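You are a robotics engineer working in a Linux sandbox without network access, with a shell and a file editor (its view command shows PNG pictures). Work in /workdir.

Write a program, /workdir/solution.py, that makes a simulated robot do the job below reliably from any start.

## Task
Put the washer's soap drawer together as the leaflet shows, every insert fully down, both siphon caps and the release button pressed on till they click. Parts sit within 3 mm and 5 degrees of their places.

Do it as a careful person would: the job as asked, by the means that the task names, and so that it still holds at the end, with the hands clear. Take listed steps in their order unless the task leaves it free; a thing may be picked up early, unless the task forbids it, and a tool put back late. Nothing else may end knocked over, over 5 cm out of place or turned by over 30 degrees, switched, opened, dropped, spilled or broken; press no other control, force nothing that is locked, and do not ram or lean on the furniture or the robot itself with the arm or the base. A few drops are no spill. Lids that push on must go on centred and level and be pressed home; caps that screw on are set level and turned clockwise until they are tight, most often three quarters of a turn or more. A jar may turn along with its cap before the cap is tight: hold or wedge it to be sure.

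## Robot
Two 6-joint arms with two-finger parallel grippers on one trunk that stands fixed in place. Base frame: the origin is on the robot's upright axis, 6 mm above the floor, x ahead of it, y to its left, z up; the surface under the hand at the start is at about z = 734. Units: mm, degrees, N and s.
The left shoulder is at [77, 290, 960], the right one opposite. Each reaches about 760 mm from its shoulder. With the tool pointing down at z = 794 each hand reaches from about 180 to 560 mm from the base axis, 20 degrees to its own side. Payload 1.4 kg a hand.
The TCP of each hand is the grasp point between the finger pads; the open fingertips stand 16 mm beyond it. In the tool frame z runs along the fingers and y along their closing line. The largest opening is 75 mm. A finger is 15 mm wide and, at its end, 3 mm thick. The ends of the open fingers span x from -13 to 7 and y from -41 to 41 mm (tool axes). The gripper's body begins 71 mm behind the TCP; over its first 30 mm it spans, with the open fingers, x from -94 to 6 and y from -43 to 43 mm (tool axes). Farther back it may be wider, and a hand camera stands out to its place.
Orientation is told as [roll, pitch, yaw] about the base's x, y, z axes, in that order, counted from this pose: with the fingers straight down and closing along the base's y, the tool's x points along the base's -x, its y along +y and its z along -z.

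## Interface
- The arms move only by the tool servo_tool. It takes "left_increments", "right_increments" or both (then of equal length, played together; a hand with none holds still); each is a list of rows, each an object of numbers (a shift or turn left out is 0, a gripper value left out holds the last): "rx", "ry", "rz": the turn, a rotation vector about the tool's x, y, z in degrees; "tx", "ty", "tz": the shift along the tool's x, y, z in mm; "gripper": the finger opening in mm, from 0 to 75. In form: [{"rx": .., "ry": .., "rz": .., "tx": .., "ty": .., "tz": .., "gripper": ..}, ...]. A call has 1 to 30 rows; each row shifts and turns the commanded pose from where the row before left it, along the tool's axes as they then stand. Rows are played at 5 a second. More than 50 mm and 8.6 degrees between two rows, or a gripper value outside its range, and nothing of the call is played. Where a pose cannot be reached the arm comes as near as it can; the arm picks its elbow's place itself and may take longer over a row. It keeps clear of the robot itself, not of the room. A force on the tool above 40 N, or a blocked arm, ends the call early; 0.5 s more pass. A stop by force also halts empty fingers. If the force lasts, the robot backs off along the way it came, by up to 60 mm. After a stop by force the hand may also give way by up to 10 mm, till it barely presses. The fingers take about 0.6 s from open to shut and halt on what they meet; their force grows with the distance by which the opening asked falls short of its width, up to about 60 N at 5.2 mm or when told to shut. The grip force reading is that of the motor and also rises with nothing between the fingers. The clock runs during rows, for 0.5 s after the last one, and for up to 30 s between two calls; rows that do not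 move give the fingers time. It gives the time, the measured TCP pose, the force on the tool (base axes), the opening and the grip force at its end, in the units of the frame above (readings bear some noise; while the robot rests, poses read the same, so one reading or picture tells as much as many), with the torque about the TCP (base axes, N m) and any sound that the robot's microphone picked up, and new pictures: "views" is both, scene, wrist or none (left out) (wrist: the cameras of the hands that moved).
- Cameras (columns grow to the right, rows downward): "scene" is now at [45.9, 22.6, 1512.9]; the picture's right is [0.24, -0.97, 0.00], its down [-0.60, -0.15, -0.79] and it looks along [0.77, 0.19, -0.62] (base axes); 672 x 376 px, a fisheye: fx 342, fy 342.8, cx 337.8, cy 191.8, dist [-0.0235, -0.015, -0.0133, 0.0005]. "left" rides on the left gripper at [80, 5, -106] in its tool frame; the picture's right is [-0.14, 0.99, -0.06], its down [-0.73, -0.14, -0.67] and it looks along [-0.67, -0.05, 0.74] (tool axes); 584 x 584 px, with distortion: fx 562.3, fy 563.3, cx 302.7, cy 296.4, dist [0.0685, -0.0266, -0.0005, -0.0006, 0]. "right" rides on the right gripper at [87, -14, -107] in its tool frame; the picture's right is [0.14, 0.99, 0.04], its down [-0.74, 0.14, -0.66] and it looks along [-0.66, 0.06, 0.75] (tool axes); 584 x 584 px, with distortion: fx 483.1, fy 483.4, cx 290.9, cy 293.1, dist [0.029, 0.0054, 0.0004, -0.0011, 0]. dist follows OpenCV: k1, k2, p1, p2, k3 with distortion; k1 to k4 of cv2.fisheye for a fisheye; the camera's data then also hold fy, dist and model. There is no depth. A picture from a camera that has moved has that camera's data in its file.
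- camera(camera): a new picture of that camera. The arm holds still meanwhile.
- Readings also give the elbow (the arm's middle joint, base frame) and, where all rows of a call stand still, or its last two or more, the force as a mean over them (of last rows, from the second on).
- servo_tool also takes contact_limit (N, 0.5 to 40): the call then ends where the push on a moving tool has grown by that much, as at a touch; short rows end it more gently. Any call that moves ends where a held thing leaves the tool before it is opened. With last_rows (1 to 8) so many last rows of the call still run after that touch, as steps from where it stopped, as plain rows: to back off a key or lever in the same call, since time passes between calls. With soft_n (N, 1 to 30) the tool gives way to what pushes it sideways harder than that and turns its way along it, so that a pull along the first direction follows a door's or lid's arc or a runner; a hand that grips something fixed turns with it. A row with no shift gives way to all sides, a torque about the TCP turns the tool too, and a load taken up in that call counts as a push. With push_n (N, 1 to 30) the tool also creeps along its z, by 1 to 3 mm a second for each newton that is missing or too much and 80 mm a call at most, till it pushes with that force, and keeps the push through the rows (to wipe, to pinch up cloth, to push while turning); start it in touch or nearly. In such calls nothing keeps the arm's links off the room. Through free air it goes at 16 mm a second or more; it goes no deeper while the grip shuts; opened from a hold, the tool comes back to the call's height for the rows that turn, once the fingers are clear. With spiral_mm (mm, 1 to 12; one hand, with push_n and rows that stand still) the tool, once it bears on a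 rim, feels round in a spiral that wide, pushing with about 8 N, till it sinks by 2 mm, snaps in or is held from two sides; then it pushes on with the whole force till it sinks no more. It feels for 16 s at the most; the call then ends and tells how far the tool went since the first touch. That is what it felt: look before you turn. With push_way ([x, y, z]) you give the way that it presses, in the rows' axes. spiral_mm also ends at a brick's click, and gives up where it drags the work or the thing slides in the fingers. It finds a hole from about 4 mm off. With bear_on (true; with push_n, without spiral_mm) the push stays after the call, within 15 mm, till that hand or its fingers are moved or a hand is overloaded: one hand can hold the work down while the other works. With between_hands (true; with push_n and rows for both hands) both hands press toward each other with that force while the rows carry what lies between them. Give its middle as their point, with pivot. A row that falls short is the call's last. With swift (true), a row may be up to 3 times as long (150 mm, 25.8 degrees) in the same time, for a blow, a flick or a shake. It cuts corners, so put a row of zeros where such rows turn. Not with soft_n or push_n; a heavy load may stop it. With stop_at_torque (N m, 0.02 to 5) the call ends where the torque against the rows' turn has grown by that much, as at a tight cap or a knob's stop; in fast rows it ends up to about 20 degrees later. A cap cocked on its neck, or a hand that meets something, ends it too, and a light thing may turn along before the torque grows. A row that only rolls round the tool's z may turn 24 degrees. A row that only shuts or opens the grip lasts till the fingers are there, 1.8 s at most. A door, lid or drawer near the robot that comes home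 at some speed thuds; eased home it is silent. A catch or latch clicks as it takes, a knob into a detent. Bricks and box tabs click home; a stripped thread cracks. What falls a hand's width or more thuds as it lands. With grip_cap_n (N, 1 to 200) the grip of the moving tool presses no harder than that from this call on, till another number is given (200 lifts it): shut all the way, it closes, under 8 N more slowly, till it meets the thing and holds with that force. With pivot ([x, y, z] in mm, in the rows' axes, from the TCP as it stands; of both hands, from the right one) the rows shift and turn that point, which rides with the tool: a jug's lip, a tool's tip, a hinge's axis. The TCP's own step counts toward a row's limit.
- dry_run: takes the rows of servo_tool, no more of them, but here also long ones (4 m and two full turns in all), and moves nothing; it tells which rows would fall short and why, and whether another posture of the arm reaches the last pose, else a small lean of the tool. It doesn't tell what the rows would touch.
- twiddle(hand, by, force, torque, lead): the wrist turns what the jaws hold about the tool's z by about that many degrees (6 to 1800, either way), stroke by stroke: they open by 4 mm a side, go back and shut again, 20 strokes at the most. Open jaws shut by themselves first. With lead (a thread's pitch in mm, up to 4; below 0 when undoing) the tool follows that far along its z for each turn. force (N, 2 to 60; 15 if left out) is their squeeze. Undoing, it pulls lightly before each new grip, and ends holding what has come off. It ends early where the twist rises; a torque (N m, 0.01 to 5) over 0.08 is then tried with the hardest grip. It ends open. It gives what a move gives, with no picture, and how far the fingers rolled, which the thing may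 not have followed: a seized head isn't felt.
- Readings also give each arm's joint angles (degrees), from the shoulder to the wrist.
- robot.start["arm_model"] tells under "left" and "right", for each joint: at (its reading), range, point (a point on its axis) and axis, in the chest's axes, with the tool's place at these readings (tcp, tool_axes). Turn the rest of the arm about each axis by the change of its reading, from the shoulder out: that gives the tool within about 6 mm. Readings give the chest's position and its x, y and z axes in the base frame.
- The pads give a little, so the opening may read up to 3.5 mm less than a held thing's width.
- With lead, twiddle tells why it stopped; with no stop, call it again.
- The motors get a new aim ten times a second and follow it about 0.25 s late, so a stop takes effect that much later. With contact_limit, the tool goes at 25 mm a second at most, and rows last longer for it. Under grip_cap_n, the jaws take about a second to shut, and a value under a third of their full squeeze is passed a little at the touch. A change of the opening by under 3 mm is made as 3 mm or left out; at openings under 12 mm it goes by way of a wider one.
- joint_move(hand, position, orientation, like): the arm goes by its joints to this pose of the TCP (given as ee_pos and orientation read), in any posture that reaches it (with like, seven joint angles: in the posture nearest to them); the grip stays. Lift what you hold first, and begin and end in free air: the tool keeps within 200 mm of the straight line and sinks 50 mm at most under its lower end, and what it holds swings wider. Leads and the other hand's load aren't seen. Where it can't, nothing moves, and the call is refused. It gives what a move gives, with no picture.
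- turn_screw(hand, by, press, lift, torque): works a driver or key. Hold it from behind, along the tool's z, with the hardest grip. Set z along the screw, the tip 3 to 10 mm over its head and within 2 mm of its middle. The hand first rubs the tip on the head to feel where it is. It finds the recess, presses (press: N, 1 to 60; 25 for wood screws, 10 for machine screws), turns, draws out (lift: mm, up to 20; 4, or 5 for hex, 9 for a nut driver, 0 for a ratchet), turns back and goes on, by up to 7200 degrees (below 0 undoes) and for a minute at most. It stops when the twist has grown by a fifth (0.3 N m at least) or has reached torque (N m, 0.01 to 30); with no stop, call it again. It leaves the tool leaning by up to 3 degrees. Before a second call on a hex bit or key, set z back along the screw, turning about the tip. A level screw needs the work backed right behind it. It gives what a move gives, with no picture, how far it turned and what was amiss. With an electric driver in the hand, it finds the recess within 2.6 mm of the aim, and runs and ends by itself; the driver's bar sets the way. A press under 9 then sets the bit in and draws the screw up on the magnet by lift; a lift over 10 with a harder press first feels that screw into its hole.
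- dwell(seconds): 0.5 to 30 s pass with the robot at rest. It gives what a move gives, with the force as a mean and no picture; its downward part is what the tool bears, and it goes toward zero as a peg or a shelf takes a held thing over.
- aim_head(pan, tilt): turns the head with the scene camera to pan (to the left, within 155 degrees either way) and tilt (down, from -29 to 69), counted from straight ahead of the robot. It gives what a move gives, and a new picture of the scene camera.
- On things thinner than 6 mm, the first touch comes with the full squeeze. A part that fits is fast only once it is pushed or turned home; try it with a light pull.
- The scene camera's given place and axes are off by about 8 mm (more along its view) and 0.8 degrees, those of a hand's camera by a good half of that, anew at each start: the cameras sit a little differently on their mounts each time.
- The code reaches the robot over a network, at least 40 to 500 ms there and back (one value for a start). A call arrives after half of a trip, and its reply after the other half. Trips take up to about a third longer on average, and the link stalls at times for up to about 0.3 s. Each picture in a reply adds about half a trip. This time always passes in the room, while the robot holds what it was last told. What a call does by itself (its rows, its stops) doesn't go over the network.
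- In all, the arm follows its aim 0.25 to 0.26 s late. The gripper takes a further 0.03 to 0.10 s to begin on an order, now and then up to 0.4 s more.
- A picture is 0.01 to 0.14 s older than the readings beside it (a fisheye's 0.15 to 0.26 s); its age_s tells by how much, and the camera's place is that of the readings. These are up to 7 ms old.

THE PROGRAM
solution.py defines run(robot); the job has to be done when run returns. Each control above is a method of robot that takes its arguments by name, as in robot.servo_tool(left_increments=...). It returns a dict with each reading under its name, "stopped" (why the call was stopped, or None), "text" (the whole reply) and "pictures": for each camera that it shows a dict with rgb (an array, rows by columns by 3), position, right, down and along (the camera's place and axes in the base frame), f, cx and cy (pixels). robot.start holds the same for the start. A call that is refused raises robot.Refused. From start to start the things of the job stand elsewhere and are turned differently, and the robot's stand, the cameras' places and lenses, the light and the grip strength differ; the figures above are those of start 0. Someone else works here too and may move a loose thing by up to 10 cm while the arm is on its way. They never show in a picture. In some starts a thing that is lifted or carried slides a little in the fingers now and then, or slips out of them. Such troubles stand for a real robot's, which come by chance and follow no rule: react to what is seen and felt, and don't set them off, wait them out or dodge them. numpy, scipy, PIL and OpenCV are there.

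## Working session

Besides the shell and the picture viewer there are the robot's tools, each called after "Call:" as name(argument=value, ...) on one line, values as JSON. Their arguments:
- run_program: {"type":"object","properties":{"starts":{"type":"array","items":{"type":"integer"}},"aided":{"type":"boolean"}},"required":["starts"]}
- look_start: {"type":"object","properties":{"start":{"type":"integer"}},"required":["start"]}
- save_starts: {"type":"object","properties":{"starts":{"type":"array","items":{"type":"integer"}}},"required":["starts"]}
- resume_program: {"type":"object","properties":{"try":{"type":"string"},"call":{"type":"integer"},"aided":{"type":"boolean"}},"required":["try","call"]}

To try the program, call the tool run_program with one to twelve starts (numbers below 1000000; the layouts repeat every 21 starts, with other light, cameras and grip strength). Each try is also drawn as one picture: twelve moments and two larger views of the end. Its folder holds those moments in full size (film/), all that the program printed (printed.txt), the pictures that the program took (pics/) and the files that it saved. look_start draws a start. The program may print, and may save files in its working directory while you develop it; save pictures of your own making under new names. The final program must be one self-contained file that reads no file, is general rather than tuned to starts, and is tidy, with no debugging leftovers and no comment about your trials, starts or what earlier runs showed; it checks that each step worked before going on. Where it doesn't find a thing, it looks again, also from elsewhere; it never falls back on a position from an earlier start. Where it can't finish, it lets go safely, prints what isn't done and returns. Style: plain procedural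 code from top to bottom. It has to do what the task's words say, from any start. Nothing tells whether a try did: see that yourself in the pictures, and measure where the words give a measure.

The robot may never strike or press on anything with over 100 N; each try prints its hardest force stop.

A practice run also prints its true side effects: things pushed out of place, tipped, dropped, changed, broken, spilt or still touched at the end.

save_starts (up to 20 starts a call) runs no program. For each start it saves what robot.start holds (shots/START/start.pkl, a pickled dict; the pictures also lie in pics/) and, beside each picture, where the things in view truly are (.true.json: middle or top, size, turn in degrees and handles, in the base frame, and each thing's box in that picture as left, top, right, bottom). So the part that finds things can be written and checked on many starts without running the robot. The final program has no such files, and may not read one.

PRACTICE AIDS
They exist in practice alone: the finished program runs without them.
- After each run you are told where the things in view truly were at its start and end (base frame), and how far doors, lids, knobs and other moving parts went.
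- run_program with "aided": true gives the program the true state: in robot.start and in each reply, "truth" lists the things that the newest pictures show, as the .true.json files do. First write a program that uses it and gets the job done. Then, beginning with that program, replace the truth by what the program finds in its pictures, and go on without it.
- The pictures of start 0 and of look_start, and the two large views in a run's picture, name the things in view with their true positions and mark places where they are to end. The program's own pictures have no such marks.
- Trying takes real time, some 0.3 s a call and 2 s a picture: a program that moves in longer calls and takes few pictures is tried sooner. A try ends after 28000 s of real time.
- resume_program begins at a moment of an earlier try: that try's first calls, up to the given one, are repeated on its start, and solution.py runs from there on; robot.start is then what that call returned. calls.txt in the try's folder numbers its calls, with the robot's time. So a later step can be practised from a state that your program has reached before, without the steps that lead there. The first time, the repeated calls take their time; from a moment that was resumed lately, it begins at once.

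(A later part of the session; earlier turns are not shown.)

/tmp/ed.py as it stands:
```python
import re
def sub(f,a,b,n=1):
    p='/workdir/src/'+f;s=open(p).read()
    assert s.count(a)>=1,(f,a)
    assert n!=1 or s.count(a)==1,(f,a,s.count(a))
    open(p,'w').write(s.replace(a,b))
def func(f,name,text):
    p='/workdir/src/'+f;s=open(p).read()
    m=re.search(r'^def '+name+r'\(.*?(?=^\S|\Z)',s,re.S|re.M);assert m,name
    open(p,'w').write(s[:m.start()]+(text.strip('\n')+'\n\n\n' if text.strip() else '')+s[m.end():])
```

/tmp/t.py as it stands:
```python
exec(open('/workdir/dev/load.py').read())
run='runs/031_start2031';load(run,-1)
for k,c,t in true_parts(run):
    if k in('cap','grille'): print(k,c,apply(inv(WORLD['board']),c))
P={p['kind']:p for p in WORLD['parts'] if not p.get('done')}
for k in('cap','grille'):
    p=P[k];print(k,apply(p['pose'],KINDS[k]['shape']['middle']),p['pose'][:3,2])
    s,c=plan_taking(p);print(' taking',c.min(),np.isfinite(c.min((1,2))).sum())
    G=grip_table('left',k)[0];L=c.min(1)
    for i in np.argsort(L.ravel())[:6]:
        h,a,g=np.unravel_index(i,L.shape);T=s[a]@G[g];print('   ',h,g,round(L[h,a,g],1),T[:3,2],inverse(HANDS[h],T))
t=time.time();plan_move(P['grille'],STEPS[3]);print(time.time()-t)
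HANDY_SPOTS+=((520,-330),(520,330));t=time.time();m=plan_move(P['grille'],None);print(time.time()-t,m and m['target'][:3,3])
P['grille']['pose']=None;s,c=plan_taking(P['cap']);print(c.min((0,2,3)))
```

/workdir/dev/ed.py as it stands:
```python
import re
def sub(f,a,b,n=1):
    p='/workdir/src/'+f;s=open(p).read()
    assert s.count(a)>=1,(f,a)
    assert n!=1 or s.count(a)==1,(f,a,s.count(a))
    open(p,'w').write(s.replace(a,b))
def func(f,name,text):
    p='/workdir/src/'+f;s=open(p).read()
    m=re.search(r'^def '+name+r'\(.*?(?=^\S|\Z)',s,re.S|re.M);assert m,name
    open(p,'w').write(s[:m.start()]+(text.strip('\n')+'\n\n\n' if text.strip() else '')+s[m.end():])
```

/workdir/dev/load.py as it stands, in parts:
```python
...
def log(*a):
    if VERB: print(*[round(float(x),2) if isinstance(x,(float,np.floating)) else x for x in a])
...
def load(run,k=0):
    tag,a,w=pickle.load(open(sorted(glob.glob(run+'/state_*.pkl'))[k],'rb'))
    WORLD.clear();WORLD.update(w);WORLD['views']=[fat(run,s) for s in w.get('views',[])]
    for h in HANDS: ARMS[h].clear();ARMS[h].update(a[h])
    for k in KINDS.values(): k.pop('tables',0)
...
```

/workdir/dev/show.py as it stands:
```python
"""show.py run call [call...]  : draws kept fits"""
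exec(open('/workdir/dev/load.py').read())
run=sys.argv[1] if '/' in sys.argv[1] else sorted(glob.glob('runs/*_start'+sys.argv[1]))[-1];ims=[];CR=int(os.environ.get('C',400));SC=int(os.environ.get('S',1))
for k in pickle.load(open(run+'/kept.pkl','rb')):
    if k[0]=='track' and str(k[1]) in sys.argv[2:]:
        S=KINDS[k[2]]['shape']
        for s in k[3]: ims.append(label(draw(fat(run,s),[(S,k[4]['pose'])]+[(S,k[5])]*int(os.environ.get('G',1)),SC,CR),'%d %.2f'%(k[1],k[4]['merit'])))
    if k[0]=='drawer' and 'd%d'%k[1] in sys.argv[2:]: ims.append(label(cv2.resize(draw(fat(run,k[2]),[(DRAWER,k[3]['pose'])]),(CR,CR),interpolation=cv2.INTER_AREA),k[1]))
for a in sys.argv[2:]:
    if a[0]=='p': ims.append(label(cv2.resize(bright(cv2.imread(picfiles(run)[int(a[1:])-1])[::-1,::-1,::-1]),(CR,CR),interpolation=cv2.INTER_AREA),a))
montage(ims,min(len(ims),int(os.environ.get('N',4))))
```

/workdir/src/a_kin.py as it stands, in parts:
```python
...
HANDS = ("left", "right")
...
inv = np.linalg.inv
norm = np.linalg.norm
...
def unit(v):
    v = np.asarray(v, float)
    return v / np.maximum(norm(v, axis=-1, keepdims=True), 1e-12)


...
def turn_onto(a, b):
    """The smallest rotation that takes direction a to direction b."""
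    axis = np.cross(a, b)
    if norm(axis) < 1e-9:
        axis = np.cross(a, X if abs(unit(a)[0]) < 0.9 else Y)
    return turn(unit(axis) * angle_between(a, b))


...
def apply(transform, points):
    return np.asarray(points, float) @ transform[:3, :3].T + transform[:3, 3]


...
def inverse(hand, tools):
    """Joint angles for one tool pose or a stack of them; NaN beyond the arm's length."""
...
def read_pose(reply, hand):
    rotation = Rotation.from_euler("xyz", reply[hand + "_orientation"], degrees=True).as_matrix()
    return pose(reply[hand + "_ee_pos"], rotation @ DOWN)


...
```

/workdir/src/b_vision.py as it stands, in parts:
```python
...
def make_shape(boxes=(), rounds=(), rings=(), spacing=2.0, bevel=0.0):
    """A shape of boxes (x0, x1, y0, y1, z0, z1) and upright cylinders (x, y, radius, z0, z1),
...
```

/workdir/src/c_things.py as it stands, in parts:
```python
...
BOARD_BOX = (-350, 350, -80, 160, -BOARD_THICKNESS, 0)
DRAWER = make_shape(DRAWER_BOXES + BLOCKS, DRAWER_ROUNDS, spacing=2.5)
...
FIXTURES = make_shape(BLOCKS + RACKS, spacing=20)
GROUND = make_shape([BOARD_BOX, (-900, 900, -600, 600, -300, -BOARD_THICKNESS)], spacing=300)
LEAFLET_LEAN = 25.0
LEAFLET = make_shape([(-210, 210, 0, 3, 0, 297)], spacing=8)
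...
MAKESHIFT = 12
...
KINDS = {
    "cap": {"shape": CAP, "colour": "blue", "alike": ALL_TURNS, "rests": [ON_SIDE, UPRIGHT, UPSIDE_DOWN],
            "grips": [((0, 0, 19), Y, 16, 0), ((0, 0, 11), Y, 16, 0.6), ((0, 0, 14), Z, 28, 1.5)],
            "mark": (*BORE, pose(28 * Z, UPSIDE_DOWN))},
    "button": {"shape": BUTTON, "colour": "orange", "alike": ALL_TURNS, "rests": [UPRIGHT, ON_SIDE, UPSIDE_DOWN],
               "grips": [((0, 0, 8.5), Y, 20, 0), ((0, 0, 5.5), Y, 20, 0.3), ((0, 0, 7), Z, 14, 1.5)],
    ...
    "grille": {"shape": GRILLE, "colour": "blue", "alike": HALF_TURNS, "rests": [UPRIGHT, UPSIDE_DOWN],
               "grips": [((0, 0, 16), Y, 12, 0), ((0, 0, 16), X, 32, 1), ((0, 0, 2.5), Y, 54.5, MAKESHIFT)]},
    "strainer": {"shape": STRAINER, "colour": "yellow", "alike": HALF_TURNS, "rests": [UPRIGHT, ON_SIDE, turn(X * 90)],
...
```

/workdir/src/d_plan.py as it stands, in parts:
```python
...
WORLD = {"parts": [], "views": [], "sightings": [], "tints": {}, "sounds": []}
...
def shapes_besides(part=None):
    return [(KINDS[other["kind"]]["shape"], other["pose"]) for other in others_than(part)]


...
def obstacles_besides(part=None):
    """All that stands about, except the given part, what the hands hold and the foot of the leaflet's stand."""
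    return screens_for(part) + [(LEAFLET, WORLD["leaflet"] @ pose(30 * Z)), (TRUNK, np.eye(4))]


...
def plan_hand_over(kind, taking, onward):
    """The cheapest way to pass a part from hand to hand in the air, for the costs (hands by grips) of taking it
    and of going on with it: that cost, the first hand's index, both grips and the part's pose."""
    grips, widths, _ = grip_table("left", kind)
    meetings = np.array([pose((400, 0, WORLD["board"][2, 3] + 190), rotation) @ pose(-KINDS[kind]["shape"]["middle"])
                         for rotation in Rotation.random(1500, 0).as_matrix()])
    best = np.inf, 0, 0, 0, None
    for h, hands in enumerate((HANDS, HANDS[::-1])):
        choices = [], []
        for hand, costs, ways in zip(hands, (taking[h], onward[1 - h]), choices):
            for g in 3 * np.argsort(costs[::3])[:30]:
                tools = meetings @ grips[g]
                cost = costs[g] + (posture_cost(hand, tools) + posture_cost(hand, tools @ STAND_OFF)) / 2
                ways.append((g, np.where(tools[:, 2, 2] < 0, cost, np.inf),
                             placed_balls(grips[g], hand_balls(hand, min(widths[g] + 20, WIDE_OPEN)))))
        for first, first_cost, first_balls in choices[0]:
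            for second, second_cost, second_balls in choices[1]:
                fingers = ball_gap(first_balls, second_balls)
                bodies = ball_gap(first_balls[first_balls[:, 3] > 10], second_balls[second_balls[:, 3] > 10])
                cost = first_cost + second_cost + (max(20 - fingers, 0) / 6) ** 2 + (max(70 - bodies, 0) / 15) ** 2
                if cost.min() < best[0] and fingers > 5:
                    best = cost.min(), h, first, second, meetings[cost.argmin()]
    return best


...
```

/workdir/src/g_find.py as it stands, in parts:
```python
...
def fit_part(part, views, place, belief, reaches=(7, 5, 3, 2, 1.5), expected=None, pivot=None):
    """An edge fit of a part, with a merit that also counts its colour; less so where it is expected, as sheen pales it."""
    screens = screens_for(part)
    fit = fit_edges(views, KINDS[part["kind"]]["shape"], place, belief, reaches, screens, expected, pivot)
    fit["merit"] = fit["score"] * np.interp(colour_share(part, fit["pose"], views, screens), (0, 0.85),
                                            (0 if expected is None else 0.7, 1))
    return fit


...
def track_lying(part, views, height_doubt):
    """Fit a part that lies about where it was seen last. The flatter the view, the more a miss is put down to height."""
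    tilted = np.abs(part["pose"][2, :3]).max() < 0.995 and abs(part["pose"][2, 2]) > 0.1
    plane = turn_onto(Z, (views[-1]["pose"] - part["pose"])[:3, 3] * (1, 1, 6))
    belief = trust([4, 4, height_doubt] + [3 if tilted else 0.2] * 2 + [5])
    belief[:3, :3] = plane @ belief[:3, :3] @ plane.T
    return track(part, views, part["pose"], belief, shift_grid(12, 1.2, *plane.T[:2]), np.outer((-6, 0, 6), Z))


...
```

```bash
cd /workdir && cat dev/q.py; python dev/q.py runs/031_start2036 left 31 44; python dev/q.py runs/031_start2020 left 32 52; cat src/e_arm.py; C=380 python dev/show.py runs/031_start2036 31 33 47 49
```

```text
exec(open('/workdir/dev/load.py').read())
run=sys.argv[1];h=sys.argv[2]
R=pickle.load(open(run+'/replies.pkl','rb'))
for i,(n,aim,k,r) in enumerate(R,1):
    if int(sys.argv[3])<=i<=int(sys.argv[4]) and h+'_ee_pos' in r:
        print(i,n,'q',inverse(h,read_pose(r,h)),'pos',np.array(r[h+'_ee_pos']),'cmd',forward(h,aim[h])[:3,3],'gap',r[h+'_finger_gap'],'t',r['time_s'],'other',np.array(r[other_hand(h)+'_ee_pos']) if other_hand(h)+'_ee_pos' in r else None, r['text'].split('\n')[0][:100])
32 servo_tool q [-19.8  68.7  48.9  16.7   2.9 -19.3] pos [682.  100.5 798. ] cmd [680.5 103.1 773.5] gap 42.1 t 120.3 other [ 271.6 -451.7  982.8] time_s: 120.3
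34 servo_tool q [-19.9  68.8  48.6  16.8   3.1 -19.1] pos [682.6  99.  799.5] cmd [687.3  95.7 802.7] gap 42.1 t 122.1 other [ 271.6 -451.7  982.8] time_s: 122.1
35 servo_tool q [-20.1  71.1  47.4  14.5   3.5 -18.6] pos [688.4  95.6 788. ] cmd [685.2  96.  750.3] gap 42.1 t 124.6 other [ 271.6 -451.7  982.8] time_s: 124.6
36 servo_tool q [-20.2  71.4  46.5  15.2   3.8 -18.6] pos [688.7  95.7 788.4] cmd [682.9  98.6 765.2] gap 42.1 t 125.8 other [ 271.6 -451.7  982.8] time_s: 125.8
37 servo_tool q [-20.1  69.6  46.3  17.1   3.8 -18.6] pos [688.7  96.7 805.2] cmd [694.5  94.6 832.3] gap 42.1 t 127.9 other [ 271.6 -451.7  982.8] time_s: 127.9
38 servo_tool q [-20.1  69.7  46.2  18.1   3.2 -19.3] pos [685.4  96.3 802. ] cmd [683.5  97.9 801.3] gap 42.1 t 129.1 other [ 271.6 -451.7  982.8] time_s: 129.1
39 servo_tool q [-20.2  70.3  49.   14.3   3.9 -18.9] pos [684.6  97.7 787. ] cmd [675.4 101.7 739.6] gap 42.1 t 131.6 other [ 271.6 -451.7  982.8] time_s: 131.6
40 servo_tool q [-20.2  70.4  48.6  14.6   4.2 -19. ] pos [685.3  98.1 788.1] cmd [679.1 100.7 764.4] gap 42.1 t 132.8 other [ 271.6 -451.7  982.8] time_s: 132.8
41 servo_tool q [-20.2  68.9  47.5  17.2   4.3 -18.9] pos [685.8  98.4 805.5] cmd [691.2  96.9 831.8] gap 42.1 t 134.9 other [ 271.6 -451.7  982.8] time_s: 134.9
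42 servo_tool q [-20.2  70.   49.6  14.1   3.7 -18.9] pos [683.4  97.  786.7] cmd [675.8 102.1 739.7] gap 42.1 t 137.7 other [ 271.6 -451.7  982.8] time_s: 137.7
43 servo_tool q [-20.3  69.8  49.6  14.1   4.1 -19. ] pos [683.4  97.2 788.1] cmd [677.9 100.  764.1] gap 42.1 t 138.9 other [ 271.6 -451.7  982.8] time_s: 138.9
44 servo_tool q [-20.3  68.2  48.6  16.5   4.1 -19. ] pos [684.7  96.9 807.4] cmd [689.3  96.  831.8] gap 42.1 t 141.0 other [ 271.6 -451.7  982.8] time_s: 141.0
32 servo_tool q [  2.1  69.7  48.   41.2 -45.5 -97.1] pos [660.3 233.8 786.4] cmd [657.9 231.4 775.1] gap 42.2 t 116.1 other [ 269.9 -448.9  980.8] time_s: 116.1
34 servo_tool q [  2.1  69.7  47.8  41.9 -46.2 -98.3] pos [659.3 231.8 787.8] cmd [658.5 229.7 790.1] gap 42.2 t 117.6 other [ 269.9 -448.9  980.8] time_s: 117.6
35 servo_tool q [  2.   70.6  50.   37.5 -46.4 -97.6] pos [660.7 230.7 772.2] cmd [652.3 229.4 750.7] gap 42.2 t 119.4 other [ 269.9 -448.9  980.8] time_s: 119.4
36 servo_tool q [  2.1  70.5  50.3  37.2 -46.6 -97.5] pos [660.5 230.5 772.3] cmd [654.6 231.3 752.7] gap 41.8 t 120.4 other [ 269.9 -448.9  980.8] time_s: 120.4
37 servo_tool q [  2.   70.6  50.3  36.8 -46.6 -97.5] pos [661.8 230.3 772.3] cmd [653.1 231.3 748.7] gap 41.8 t 121.5 other [ 269.9 -448.9  980.8] time_s: 121.5
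38 servo_tool q [  2.1  70.6  50.1  36.9 -46.7 -98.4] pos [662.7 230.7 773.2] cmd [659.  233.1 770.9] gap 41.8 t 122.5 other [ 269.9 -448.9  980.8] time_s: 122.5
39 servo_tool q [  2.1  70.6  50.2  37.  -46.8 -97.8] pos [661.9 230.4 773.1] cmd [656.4 231.4 771.6] gap 41.8 t 123.5 other [ 269.9 -448.9  980.8] time_s: 123.5
40 servo_tool q [  2.1  70.7  49.9  37.5 -47.  -97.9] pos [660.9 230.4 772.8] cmd [655.8 233.5 770.1] gap 41.8 t 124.6 other [ 269.9 -448.9  980.8] time_s: 124.6
41 servo_tool q [  2.1  70.7  50.   37.4 -47.  -97.9] pos [660.8 230.2 772.7] cmd [655.1 234.1 769.5] gap 41.8 t 125.6 other [ 269.9 -448.9  980.8] time_s: 125.6
42 servo_tool q [  2.1  70.5  50.7  36.9 -46.5 -97.8] pos [660.  231.1 770.5] cmd [661.9 231.1 774.4] gap 31.9 t 127.0 other [ 269.9 -448.9  980.8] time_s: 127.0
43 servo_tool q [  2.1  70.5  50.8  36.6 -46.5 -97.8] pos [660.5 231.5 770.1] cmd [653.8 231.7 751. ] gap 31.9 t 128.0 other [ 269.9 -448.9  980.8] time_s: 128.0
44 servo_tool q [  2.1  70.6  50.8  36.5 -46.6 -97.8] pos [660.7 231.3 769.9] cmd [652.4 231.7 747. ] gap 31.9 t 129.1 other [ 269.9 -448.9  980.8] time_s: 129.1
45 servo_tool q [  2.1  71.   50.5  36.2 -47.6 -97.9] pos [661.5 228.9 769.5] cmd [650.3 231.6 741.6] gap 31.5 t 130.1 other [ 269.9 -448.9  980.8] time_s: 130.1
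46 servo_tool q [  2.1  71.   50.5  36.1 -47.6 -97.9] pos [661.7 228.6 769.8] cmd [655.3 229.5 750. ] gap 31.9 t 131.1 other [ 269.9 -448.9  980.8] time_s: 131.1
47 servo_tool q [  2.1  71.2  50.4  36.2 -47.7 -98. ] pos [661.2 228.5 768.1] cmd [655.3 229.5 750. ] gap 24.7 t 132.3 other [ 269.9 -448.9  980.8] time_s: 132.3
48 servo_tool q [  2.1  71.2  50.5  36.  -47.7 -98. ] pos [661.3 228.3 768. ] cmd [655.  229.1 748.6] gap 24.7 t 133.4 other [ 269.9 -448.9  980.8] time_s: 133.4
49 servo_tool q [  2.2  71.4  50.4  35.7 -48.1 -98. ] pos [662.1 227.8 767.9] cmd [653.5 229.1 744.6] gap 24.7 t 134.5 other [ 269.9 -448.9  980.8] time_s: 134.5
50 servo_tool q [  2.1  71.6  50.4  35.7 -48.1 -98.1] pos [661.8 227.7 766.2] cmd [653.5 229.1 744.6] gap 18.6 t 135.5 other [ 269.9 -448.9  980.8] time_s: 135.5
51 servo_tool q [  2.1  71.6  50.7  35.3 -48.1 -97.9] pos [661.1 227.2 764.4] cmd [653.5 229.1 744.6] gap 0.0 t 136.9 other [ 269.9 -448.9  980.8] time_s: 136.9
52 servo_tool q [  2.1  71.6  50.   33.8 -49.4 -98.2] pos [669.1 224.6 772.9] cmd [662.3 228.1 766.1] gap 42.2 t 138.3 other [ 270.  -448.9  980.8] time_s: 138.3
# ---------------------------------------------------------------------------
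# Moving. The joints are springs with dry friction, so each is commanded
# a little beyond where it should stop; that lead is learnt along the way.
# ---------------------------------------------------------------------------
STIFFNESS = np.radians([80.0, 80.0, 80.0, 10.0, 10.0, 10.0])
FIRST_LEADS = np.array([[-0.3, -1.6, -1.0, -0.5, -0.75, -0.8], [0.35, 1.2, 0.6, 0.65, 0.8, 0.8]])
SLOW_FRICTION = np.array([1, 1.35, 1, 1, 1, 1])
SHOULDER = np.eye(6)[1]
# An arm's errors: joint offsets, sag of the joints under load, the camera's mount, the arm's base.
ERROR_SPREADS = np.array([2, 2, 2, 3, 3, 3] + [0.1, 0.15, 0.15, 1, 1, 0.5] + [4] * 3 + [0.4] * 3 + [2] * 3 + [0.4] * 3)


class Trouble(Exception):
    """A step did not go as planned."""


def weight_torques(hand, q):
    """Roughly the torques (N m) that hold the arm up."""
    def energy(angles):
        elbow = 264 * np.cos(np.radians(angles[1]))
        wrist = elbow + (turn(Y * (angles[1] + angles[2] - 90)) @ (245, 0, 60))[2]
        return 0.00981 * (0.9 * apply(forward(hand, angles), (-40, 0, -100))[2] + wrist + 1.5 * elbow)
    return (np.array([energy(q + step) for step in np.eye(6) * 0.01]) - energy(q)) / np.radians(0.01)


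def model_tool(hand, q, errors=None, torques=None):
    """Where the tool is, by the arm's known errors, when the joints read q."""
    errors = ARMS[hand]["errors"] if errors is None else errors
    torques = weight_torques(hand, q) if torques is None else torques
    return nudged(forward(hand, q + errors[:6] - errors[6:12] * torques), errors[18:], np.array([60, 300 * SIDE[hand], 960]))


def true_tool(hand, q):
    """The same, mended by what the hand's camera saw last if that was near by."""
    tool, (seen_at, step) = model_tool(hand, q), ARMS[hand]["mend"]
    return nudged(tool, step * np.exp(-(norm(tool[:3, 3] - seen_at) / 150) ** 4), seen_at)


def tool_now(hand):
    return true_tool(hand, ARMS[hand]["q"])


def joints_for(hand, tool):
    """The joint readings at which the tool really has this pose, or None."""
    q = inverse(hand, tool) - ARMS[hand]["offsets"]
    for _ in range(3):
        if np.isfinite(q).all():
            q = q + inverse(hand, tool) - inverse(hand, true_tool(hand, q))
    return q if (q > JOINT_LOW + 1).all() and (q < JOINT_HIGH - 1).all() and q[2] > 20 else None


def within_reach(hand, goal):
    """A tool pose, leaning outwards a little where the arm would be too nearly stretched."""
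    across = unit(np.cross(Z, goal[:3, 3] - (60, 300 * SIDE[hand], 0)))
    for lean in range(10):
        tool = nudged(goal, np.r_[0, 0, 0, -lean * across], apply(goal, PINCH))
        q = joints_for(hand, tool)
        if q is not None and q[2] > 32:
            return tool
    return goal


def balls_at(hand, q):
    return arm_balls(hand, q + ARMS[hand]["offsets"], ARMS[hand]["gap"])


def other_hand(hand):
    return HANDS[hand == "left"]


def note_readings(reply):
    WORLD["sounds"] += re.findall(r"snap|click|pop", " ".join(re.findall(r"heard:.*", reply.get("text", ""))))
    for hand in HANDS:
        if hand + "_ee_pos" in reply:
            q = inverse(hand, read_pose(reply, hand))
            ARMS[hand].update(gap=reply[hand + "_finger_gap"], force=np.array(reply[hand + "_ft_force"]))
            if np.isfinite(q).all():
                ARMS[hand]["q"] = q


def jump(robot, hand, tool):
    """A free move by the joints, which also makes the commanded pose known."""
    angles = Rotation.from_matrix(tool[:3, :3] @ DOWN).as_euler("xyz", degrees=True)
    try:
        note_readings(robot.joint_move(hand=hand, position=tool[:3, 3].tolist(), orientation=angles.tolist()))
    except robot.Refused as refusal:
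        raise Trouble(f"a move of the {hand} arm was refused: {refusal}") from refusal
    ARMS[hand].update(aim=inverse(hand, tool), astray=False)


def play(robot, hand, aims, gap=None):
    """Command one set of joint angles after the other."""
    arm, rows = ARMS[hand], []
    for aim in np.clip(aims, JOINT_LOW, JOINT_HIGH):
        whole = inv(forward(hand, arm["aim"])) @ forward(hand, aim)
        count = int(max(norm(whole[:3, 3]) / 47, norm(turn_vector(whole)) / 8.3)) + 1
        tools = [forward(hand, q) for q in np.linspace(arm["aim"], aim, count + 1)]
        for change in (inv(a) @ b for a, b in zip(tools, tools[1:])):
            rows.append(dict(zip(("tx", "ty", "tz", "rx", "ry", "rz"), np.r_[change[:3, 3], turn_vector(change)].tolist())))
        arm["aim"] = aim
    if gap is not None:
        rows[0]["gripper"] = float(np.clip(gap, 0, WIDE_OPEN))
    for first in range(0, len(rows), 30):
        reply = robot.servo_tool(**{hand + "_increments": rows[first:first + 30]})
        note_readings(reply)
        if reply["stopped"] or "out of reach" in reply["text"]:
            arm.update(aim=arm["q"], astray=True)
            raise Trouble(f"the {hand} arm was stopped: {reply['stopped'] or 'out of reach'}")


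def lead_for(hand, change, slow=False):
    """The commands' lead that moves joints the way of the change and leaves the others at rest."""
    down, up = ARMS[hand]["leads"]
    return (up + down) / 2 + (up - down) / 2 * np.sign(change) * (np.abs(change) > 0.15) * (SLOW_FRICTION if slow else 1)


def relax(robot, hand, gap=None):
    """Gently take the tension out of the joints, and set the fingers."""
    tense, slack = ARMS[hand]["aim"], ARMS[hand]["q"] + lead_for(hand, np.zeros(6))
    play(robot, hand, list(np.linspace(tense, slack, int(np.abs(tense - slack).max()) + 2)[1:]) + [slack], gap)


def jog(robot, hand, way):
    """The smallest move of the shoulder, down (1) or up (-1). Tells whether the tool was free to go."""
    before, height = ARMS[hand]["q"], tool_now(hand)[2, 3]
    for extra in (0.85, 1.25, 1.8, 2.5):
        play(robot, hand, [before + lead_for(hand, way * SHOULDER) + way * extra * SHOULDER] * 2)
        if way > 0 and ARMS[hand]["force"][2] > 3:
            break
        if way * (ARMS[hand]["q"] - before)[1] > 0.25:
            return way * (height - tool_now(hand)[2, 3]) > 1.2
    return False


def follow(robot, hand, path, stride=35.0, gap=None, learn=True):
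    """Go through the joint angles of a path, the tool by about the stride (mm) a row."""
    arm = ARMS[hand]
    corners, aims = [arm["q"]] + list(path), []
    for start, end in zip(corners, corners[1:]):
        sweep = jacobian(hand, (start + end) / 2) @ (end - start)
        count = int(max(norm(sweep[:3]) / stride, norm(sweep[3:]) / min(7.5, stride / 2))) + 1
        aims += list(np.linspace(start, end, count + 1)[1 if aims else 0:] + lead_for(hand, end - start, not learn))
    play(robot, hand, aims + aims[-1:] * 2, gap)
    if learn:
        for joint in np.flatnonzero(np.abs(corners[-1] - corners[-2]) > 1):
            way = int(corners[-1][joint] > corners[-2][joint])
            surprise = arm["aim"][joint] - arm["q"][joint] - arm["leads"][way, joint]
            arm["leads"][way, joint] += 0.3 * np.clip(surprise, -0.7, 0.7)


def go_straight(robot, hand, goal, stride=10.0, learn=False):
    start = tool_now(hand)
    step = difference(goal, start, start[:3, 3])
    shares = np.linspace(0, 1, int(norm(step[:3]) / 25) + 2)[1:]
    path = [joints_for(hand, nudged(start, step * share, start[:3, 3])) for share in shares]
    if path[-1] is None:
        raise Trouble(f"the {hand} hand cannot reach its goal")
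    follow(robot, hand, [q for q in path if q is not None], stride, learn=learn)


def point_slopes(hand, point):
    """The Jacobian of a point that rides with the tool."""
    slopes = jacobian(hand, ARMS[hand]["q"] + ARMS[hand]["offsets"])
    slopes[:3] += np.cross(np.radians(slopes[3:].T), tool_now(hand)[:3, :3] @ point).T
    return slopes


def lead_for_force(hand, point, force):
    """The commands' lead with which a point of the tool exerts a force (N)."""
    return np.degrees(point_slopes(hand, point)[:3].T @ force) / 1000 / STIFFNESS


def wrist_change(hand, goal, point, lowered=False, axes=np.eye(3)):
    """The change of the wrist's joints that brings a point of the tool in line, along the third of the axes, with its
    place in the goal pose, and the miss that it mends. If the shoulder is yet to lower the tool, its arc is allowed for."""
    here, both = tool_now(hand), np.kron(np.eye(2), axes.T)
    slopes, miss = both @ point_slopes(hand, point), both @ difference(goal, here, apply(here, point))
    rows, joints = ([0, 1, 5, 2], [3, 4, 5, 1]) if lowered else ([0, 1, 5], [3, 4, 5])
    change = np.r_[0, 0, 0, np.linalg.lstsq(slopes[np.ix_(rows, joints)], miss[rows], rcond=0.01)[0][:3]]
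    return change, miss - slopes[:, 1] * miss[2] / slopes[2, 1] if lowered else miss


def nudge_wrist(robot, hand, change, boost, extra=0.0):
    """Turn the wrist's joints a little. The boost grows for those that lag."""
    before, way = ARMS[hand]["q"], np.sign(change) * (np.abs(change) > (1, 1, 1, 0.06, 0.08, 0.25))
    sides = (way > 0).astype(int), np.arange(6)
    change = np.clip(change, -2, 2) * np.abs(way)
    play(robot, hand, [before + change + lead_for(hand, way) + way * boost[sides] + extra] * 2)
    boost[sides] += 0.8 * np.clip(way * (before + change - ARMS[hand]["q"]), -0.3, 0.5)


def settle(robot, hand, goal, point=PINCH, tolerance=1.0, lowered=False, axes=np.eye(3), tries=7):
    """Bring a point of the tool over its place in the goal pose. The large joints move in jerks,
    so this is left to the wrist."""
    boost = np.zeros((2, 6))
    for _ in range(tries):
        change, miss = wrist_change(hand, goal, point, lowered, axes)
        if norm(miss[:2]) < tolerance and abs(miss[5]) < tolerance:
            break
        nudge_wrist(robot, hand, change, boost)


def raised(hand, q, height):
    """Joint angles with the tool so much higher, leaning outwards as far as the wrist needs it."""
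    tool, across = forward(hand, q), turn(Z * q[0]) @ Y
    for lean in range(0, 60, 4):
        high = inverse(hand, nudged(tool, np.r_[height * Z, -lean * across], tool[:3, 3]))
        if (high > np.minimum(q, JOINT_LOW + 3) - 0.1).all() and (high < np.maximum(q, JOINT_HIGH - 3) + 0.1).all() \
                and high[2] > min(q[2] - 1, 30):
            return high
    return q - (0, height / 8, 0, 0, 0, 0)


def path_room(hand, path, obstacles):
    """The least free space of an arm along a path of joint angles."""
    poses = np.vstack([np.linspace(a, b, int(np.abs((b - a) * (2, 2, 2, 1, 1, 0.6)).max() / 3) + 2)
                       for a, b in zip(path, path[1:])])
    balls = np.vstack([balls_at(hand, q) for q in poses])
    other = balls_at(other_hand(hand), ARMS[other_hand(hand)]["q"])
    return clearances(balls, obstacles + [(GROUND, WORLD["board"])]).min(), ball_gap(balls, other)


def parked(hand):
    return inverse(hand, pose((270, 450 * SIDE[hand], 980), DOWN))


def get_clear(robot, hand):
    """After a stop, go up into free air and make the commanded pose known again. The other arm gives way if it must."""
    try:
        rise(robot, hand, 70)
    except Trouble:
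        other = other_hand(hand)
        follow(robot, other, [raised(other, ARMS[other]["q"], 30) + (12 * SIDE[other], 0, 0, 0, 0, 0)], 10, learn=False)
        rise(robot, hand, 40)
    jump(robot, hand, forward(hand, np.clip(ARMS[hand]["q"], JOINT_LOW + 2, JOINT_HIGH - 2)))


def travel(robot, hand, goal, gap=None, yielding=True):
    """Go to these joint angles over all that stands in the way; the other arm makes room if it must."""
    if goal is None:
        raise Trouble(f"the {hand} hand cannot reach its goal")
    if ARMS[hand]["astray"]:
        get_clear(robot, hand)
    start, obstacles, choices = ARMS[hand]["q"], obstacles_besides(), []
    wanted = min(18, path_room(hand, [start] * 2, obstacles)[0] - 3, path_room(hand, [goal] * 2, obstacles)[0] - 3)
    least = 30 if norm((forward(hand, goal) - forward(hand, start))[:2]) < 50 else 85
    for height, drawn_in in ((least, 0), (110, 0), (140, 0), (100, 25), (180, 0), (150, 45), (60, 0)):
        ends = [raised(hand, q, max(WORLD["board"][2, 3] + height - (balls_at(hand, q) @ (0, 0, 1, -1)).min(), 0))
                for q in (start, goal)]
        over = [ends[0], (ends[0] + ends[1]) / 2 + drawn_in * np.array([0, -1, 1, 0, 0, 0]), ends[1]]
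        path = [start] + over + [goal]
        room, apart = path_room(hand, path, obstacles)
        choices.append((min(room - wanted, path_room(hand, over, obstacles)[0] - 18, FAR if yielding else apart - 30), apart, path))
        if choices[-1][0] >= 0:
            break
    margin, apart, path = max(choices, key=lambda choice: choice[0])
    if margin < -15:
        raise Trouble(f"there is no free way for the {hand} hand")
    if apart < 30 and yielding and norm(goal - parked(hand)) > 1:
        travel(robot, other_hand(hand), parked(other_hand(hand)))
    follow(robot, hand, [q for before, q in zip(path, path[1:]) if np.abs(q - before).max() > 0.01] or [goal], gap=gap)


def come_over(robot, hand, goal, height, gap=None):
    """Travel to so high above a tool pose, leaning if it is not to be reached otherwise."""
    high, low = joints_for(hand, shifted(goal, height * Z)), joints_for(hand, goal)
    travel(robot, hand, raised(hand, low, height) if high is None and low is not None else high, gap)


def rise(robot, hand, height, stride=10.0):
    """Lift the tool straight up."""
    q = ARMS[hand]["q"]
    follow(robot, hand, [raised(hand, q, h) for h in np.linspace(0, height, int(height / 25) + 2)[1:]], stride, learn=False)
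```

View /tmp/m.png

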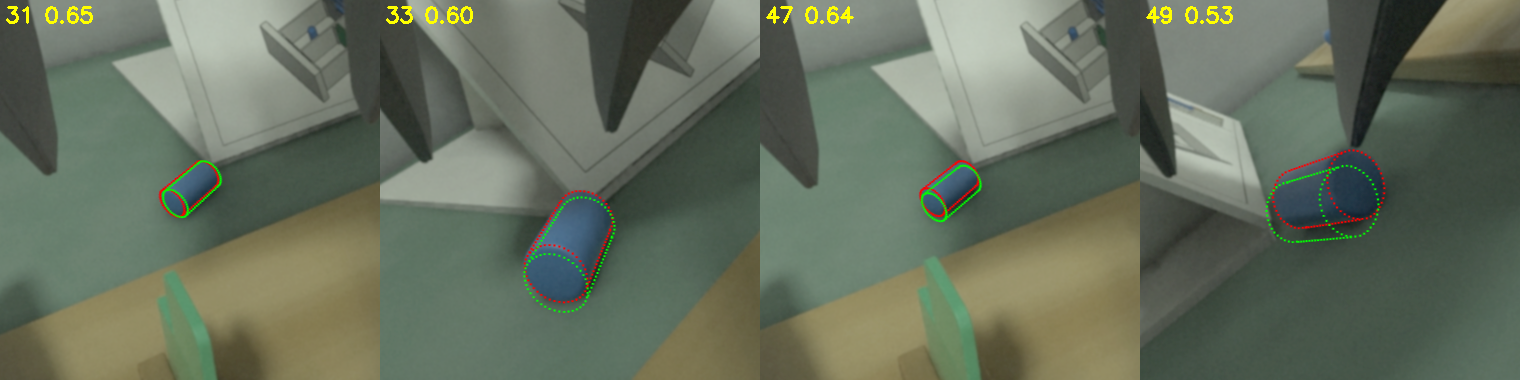

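```bash
cd /workdir && cat > dev/slope.py <<'E'
exec(open('/workdir/dev/load.py').read())
rows=[]
for run in sys.argv[1:]:
    if not os.path.exists(run+'/replies.pkl'): continue
    L=open(run+'/log.txt').read().split('\n');R=pickle.load(open(run+'/replies.pkl','rb'))
    for i,l in enumerate(L):
        m=re.search(r'PLAN .* (\w+) (left|right) (True|False) (True|False) ([\d.]+)',l)
        if not m: continue
        c=int(l.split('/')[0]);res='?';nd=0;d=None
        for k in L[i+1:i+16]:
            if 'descend' in k: nd+=1;d=d or int(k.split('/')[0])
            if 'missed' in k: res='MISS';break
            if 'TROUBLE' in k: res='other';break
            if ' lift' in k: res='ok';break
        if d is None: continue
        T=read_pose(R[d-1][3],m[2]);q=inverse(m[2],T)
        rows.append((m[1],round(np.degrees(np.arcsin(abs(T[2,1])))),round(np.degrees(np.arccos(-T[2,2]))),round(q[2]),float(m[5]),nd,res,run[5:],c))
for lo,hi in((0,8),(8,15),(15,25),(25,50)):
    r=[x for x in rows if lo<=x[1]<hi];print(lo,hi,len(r),'miss',sum(x[6]=='MISS' for x in r),'multi-descend',sum(x[5]>1 for x in r))
for x in rows:
    if x[1]>=25 or x[6]=='MISS': print(*x)
E
python dev/slope.py runs/02[6-8]* runs/030_start10{09,10,14,17,18,19,20,21,22,26,29} runs/031*
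```

```text
0 8 435 miss 10 multi-descend 3
8 15 23 miss 2 multi-descend 0
15 25 11 miss 3 multi-descend 3
25 50 14 miss 2 multi-descend 1
cap 1 25 67 42.0 1 MISS 026_start227 138
cap 1 26 65 42.0 1 MISS 026_start227 148
cap 1 25 65 34.0 1 MISS 026_start227 159
cap 5 32 60 42.0 1 MISS 026_start227 170
panel 1 11 69 40.0 1 MISS 026_start228 458
cap 28 51 51 42.0 1 ok 026_start235 31
cap 39 40 44 42.0 1 ok 027_start239 31
divider 3 32 58 29.0 1 MISS 027_start239 214
cap 2 18 69 42.0 1 MISS 027_start248 31
cap 14 14 58 42.0 1 MISS 027_start248 139
cap 13 21 57 42.0 1 MISS 027_start248 153
cap 28 51 50 42.0 1 ok 027_start256 31
cap 40 40 48 42.0 1 ok 028_start260 31
cap 40 46 40 42.0 1 MISS 028_start272 31
cap 25 54 43 42.0 1 ok 028_start272 53
cap 27 50 51 42.0 1 ok 028_start277 31
cap 25 55 36 42.0 1 ok 028_start293 31
panel 5 12 107 40.0 1 MISS 030_start1018 431
strainer 28 28 99 30.0 1 ok 030_start1019 343
panel 1 11 68 40.0 1 MISS 030_start1026 380
cap 28 51 50 42.0 1 MISS 031_start2020 31
cap 2 38 33 54.0 1 MISS 031_start2020 59
cap 23 43 35 42.0 3 MISS 031_start2020 78
cap 23 43 35 42.0 3 MISS 031_start2020 94
cap 28 45 35 42.0 3 ok 031_start2020 112
cap 35 53 60 42.0 1 ok 031_start2021 120
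cap 39 40 47 42.0 1 ok 031_start2024 31
cap 16 47 47 42.0 3 MISS 031_start2036 31
cap 30 56 49 42.0 1 ok 031_start2036 47
```

```bash
cd /workdir && cat > /tmp/e.py <<'E'
exec(open('/workdir/dev/ed.py').read())
sub('c_things.py','''GROUND = make''','''BOARD = make_shape([np.add(BOARD_BOX, (1, -1, 1, -1, 0, -1))], spacing=300)
GROUND = make''')
func('d_plan.py','screens_for','''
def things_besides(part):
    return [(DRAWER, WORLD["drawer"]), (FIXTURES, WORLD["board"])] + shapes_besides(part)


def screens_for(part):
    """What may hide a part."""
    return things_besides(part) + [(BOARD, WORLD["board"])]
''')
sub('d_plan.py','return screens_for(part) + [(LEAFLET','return things_besides(part) + [(LEAFLET')
sub('g_find.py','''    plane = turn_onto(Z, (views[-1]["pose"] - part["pose"])[:3, 3] * (1, 1, 6))
''','''    sight = unit((views[-1]["pose"] - part["pose"])[:3, 3])
    plane = turn_onto(Z, sight + max(12 * sight[2] - 4, 0.15) * Z)
''')
sub('d_plan.py','''            for g in 3 * np.argsort(costs[::3])[:30]:
''','''            some = np.arange(0, len(costs), 3) + costs.reshape(-1, 3).argmin(1)
            for g in some[np.argsort(costs[some])[:30]]:
''')
sub('c_things.py','''"grips": [((0, 0, 16), Y, 12, 0), ((0, 0, 16), X, 32, 1), ((0, 0, 2.5), Y, 54.5, MAKESHIFT)]},''',
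'''"grips": [((0, 0, 16), Y, 12, 0), ((0, 0, 16), X, 32, 1), ((4, 0, 19), Y, 12, 3),
                         ((0, 0, 2.5), Y, 54.5, MAKESHIFT)]},''')
E
python /tmp/e.py; python /tmp/t.py | tail -14; grep -h -B1 "PLAN grille" runs/*_start{15,225,267}/log.txt | cut -c1-150; cat > /tmp/t2.py <<'E'
exec(open('/workdir/dev/load.py').read())
D={};O=[];seen=set()
for run in sorted(glob.glob('runs/019*')+glob.glob('runs/02[2-8]*')+glob.glob('runs/03*'))[::-1]:
    s=int(run.split('start')[1]);f=sorted(glob.glob(run+'/state_*.pkl'))
    if s in seen or not f or int(f[0][-8:-4])>40: continue
    seen.add(s);tag,a,w=pickle.load(open(f[0],'rb'));D.setdefault(s%21,[]).append((run,w['station']));O.append([a[h]['offsets'] for h in HANDS])
E=np.vstack([(np.array([x[1] for x in v])-np.mean([x[1] for x in v],0))*np.sqrt(len(v)/(len(v)-1)) for v in D.values() if len(v)>1]);print(E.std(0),np.abs(E).max(0),np.std(O,(0,1)),np.mean(O,0))
pickle.dump((D,O),open('/tmp/lay.pkl','wb'));print({k:len(v) for k,v in sorted(D.items())})
E
python /tmp/t2.py
```

```text
    0 5 inf [0.9 0.  0.5] [-56.8   nan   nan   nan  48.6 -38.6]
grille [ 694.4 -416.1  762.4] [0.2 0.  1. ]
 taking 5.157297838941855 7
    1 420 5.2 [ 0.7  0.  -0.7] [-12.8  64.7  62.9   5.1  11.2  10.4]
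    1 421 5.7 [ 0.7  0.  -0.7] [-12.4  68.5  52.2  17.   10.   11.1]
    1 422 9.0 [ 0.6  0.  -0.8] [-12.   75.3  35.9  31.4   8.8  11.6]
    1 493 13.4 [ 0.7  0.  -0.7] [-12.4  70.5  52.2  15.   10.   11.1]
    1 565 13.4 [ 0.7  0.  -0.7] [-12.4  70.5  52.2  15.   10.   11.1]
    1 494 16.0 [ 0.6  0.  -0.8] [-12.   77.   36.2  29.3   8.8  11.6]
  plan cost 14.74
0.8419103622436523
  plan cost 16.17
1.0195834636688232 [340.  140.  739.2]
[2.4 2.8 3.7 5.5]
94/27   plan cost 4.51
94/27 PLAN grille grille right True False 38.0 [-28, -40] [ 638.7 -367.1  759.7] [ 492.2 -110.1  800.6]
--
118/32   plan cost 1.5
118/32 PLAN grille grille right True False 38.0 [-22, -20] [ 607.2 -320.2  764.4] [ 492.2 -110.1  800.6]
--
257/54   plan cost 6.41
257/54 PLAN grille grille right True False 38.0 [-38, -50] [ 688.8 -319.5  739.3] [542.1 -56.7 779.7]
--
244/51   plan cost 6.36
244/51 PLAN grille grille right True False 38.0 [-38, -50] [ 685.9 -321.   744.2] [541.7 -58.8 786. ]
[ 6.3 11.8  6.2  0.1] [44.  70.7 12.9  0.3] [1.1 0.3 0.5 1.9 1.6 1.9] [[ 0.2  0.3  0.3  0.6 -0.5  0.1]
 [-0.1  0.3  0.4  0.5  0.4 -0.3]]
{0: 5, 1: 3, 2: 3, 3: 1, 4: 6, 5: 2, 6: 2, 7: 2, 8: 5, 9: 2, 10: 2, 11: 2, 12: 3, 13: 2, 14: 3, 15: 4, 16: 3, 17: 5, 18: 3, 19: 4, 20: 5}
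```

```bash
cd /workdir && cat > /tmp/t2.py <<'E'
exec(open('/workdir/dev/load.py').read())
D,O=pickle.load(open('/tmp/lay.pkl','rb'));im=np.full((1000,1000,3),255,np.uint8);C={'strainer':(200,200,0),'button':(255,100,0),'gate':(0,200,0),'cap':(0,0,255),'grille':(100,200,255),'divider':(128,128,128),'panel':(200,0,200)}
cv2.rectangle(im,(150,300+80),(850,300-160),(0,0,0));cv2.rectangle(im,(390,240),(610,360),(0,0,0));far={};V=[]
for l,v in sorted(D.items()):
    sig=[]
    for run,st in v:
        tag,a,w=pickle.load(open(sorted(glob.glob(run+'/state_*.pkl'))[0],'rb'))
        P=np.array([apply(p['pose'],KINDS[p['kind']]['shape']['middle']) for p in w['parts']]);Q=apply(inv(w['board']),P)
        if any(np.abs(np.sort(Q[:,:2],0)-s).max()<12 for s in sig): continue
        sig.append(np.sort(Q[:,:2],0));V.append(run)
        for p,x,q in zip(w['parts'],P,Q):
            cv2.circle(im,(int(500+q[0]),int(300-q[1])),5,C[p['kind']],-1);cv2.circle(im,(int(450-x[1]*.9),int(1200-x[0]*.9)),5,C[p['kind']],-1)
            far.setdefault(p['kind'],[]).append(min(norm(x[:2]-(77,s*290)) for s in(1,-1)))
    print(l,len(sig),end='; ')
print({k:np.sort(v)[-3:].round() for k,v in far.items()});pickle.dump(V,open('/tmp/variants.pkl','wb'))
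cv2.imwrite('/tmp/m.png',im[:,:,::-1])
E
python /tmp/t2.py
```

```text
0 1; 1 1; 2 1; 3 1; 4 1; 5 1; 6 1; 7 1; 8 1; 9 1; 10 1; 11 1; 12 2; 13 1; 14 1; 15 1; 16 2; 17 1; 18 1; 19 1; 20 1; {'grille': array([566., 588., 631.]), 'strainer': array([431., 436., 438.]), 'gate': array([539., 555., 588.]), 'panel': array([498., 521., 531.]), 'divider': array([489., 497., 549.]), 'cap': array([624., 642., 649.]), 'button': array([453., 467., 477.])}
```

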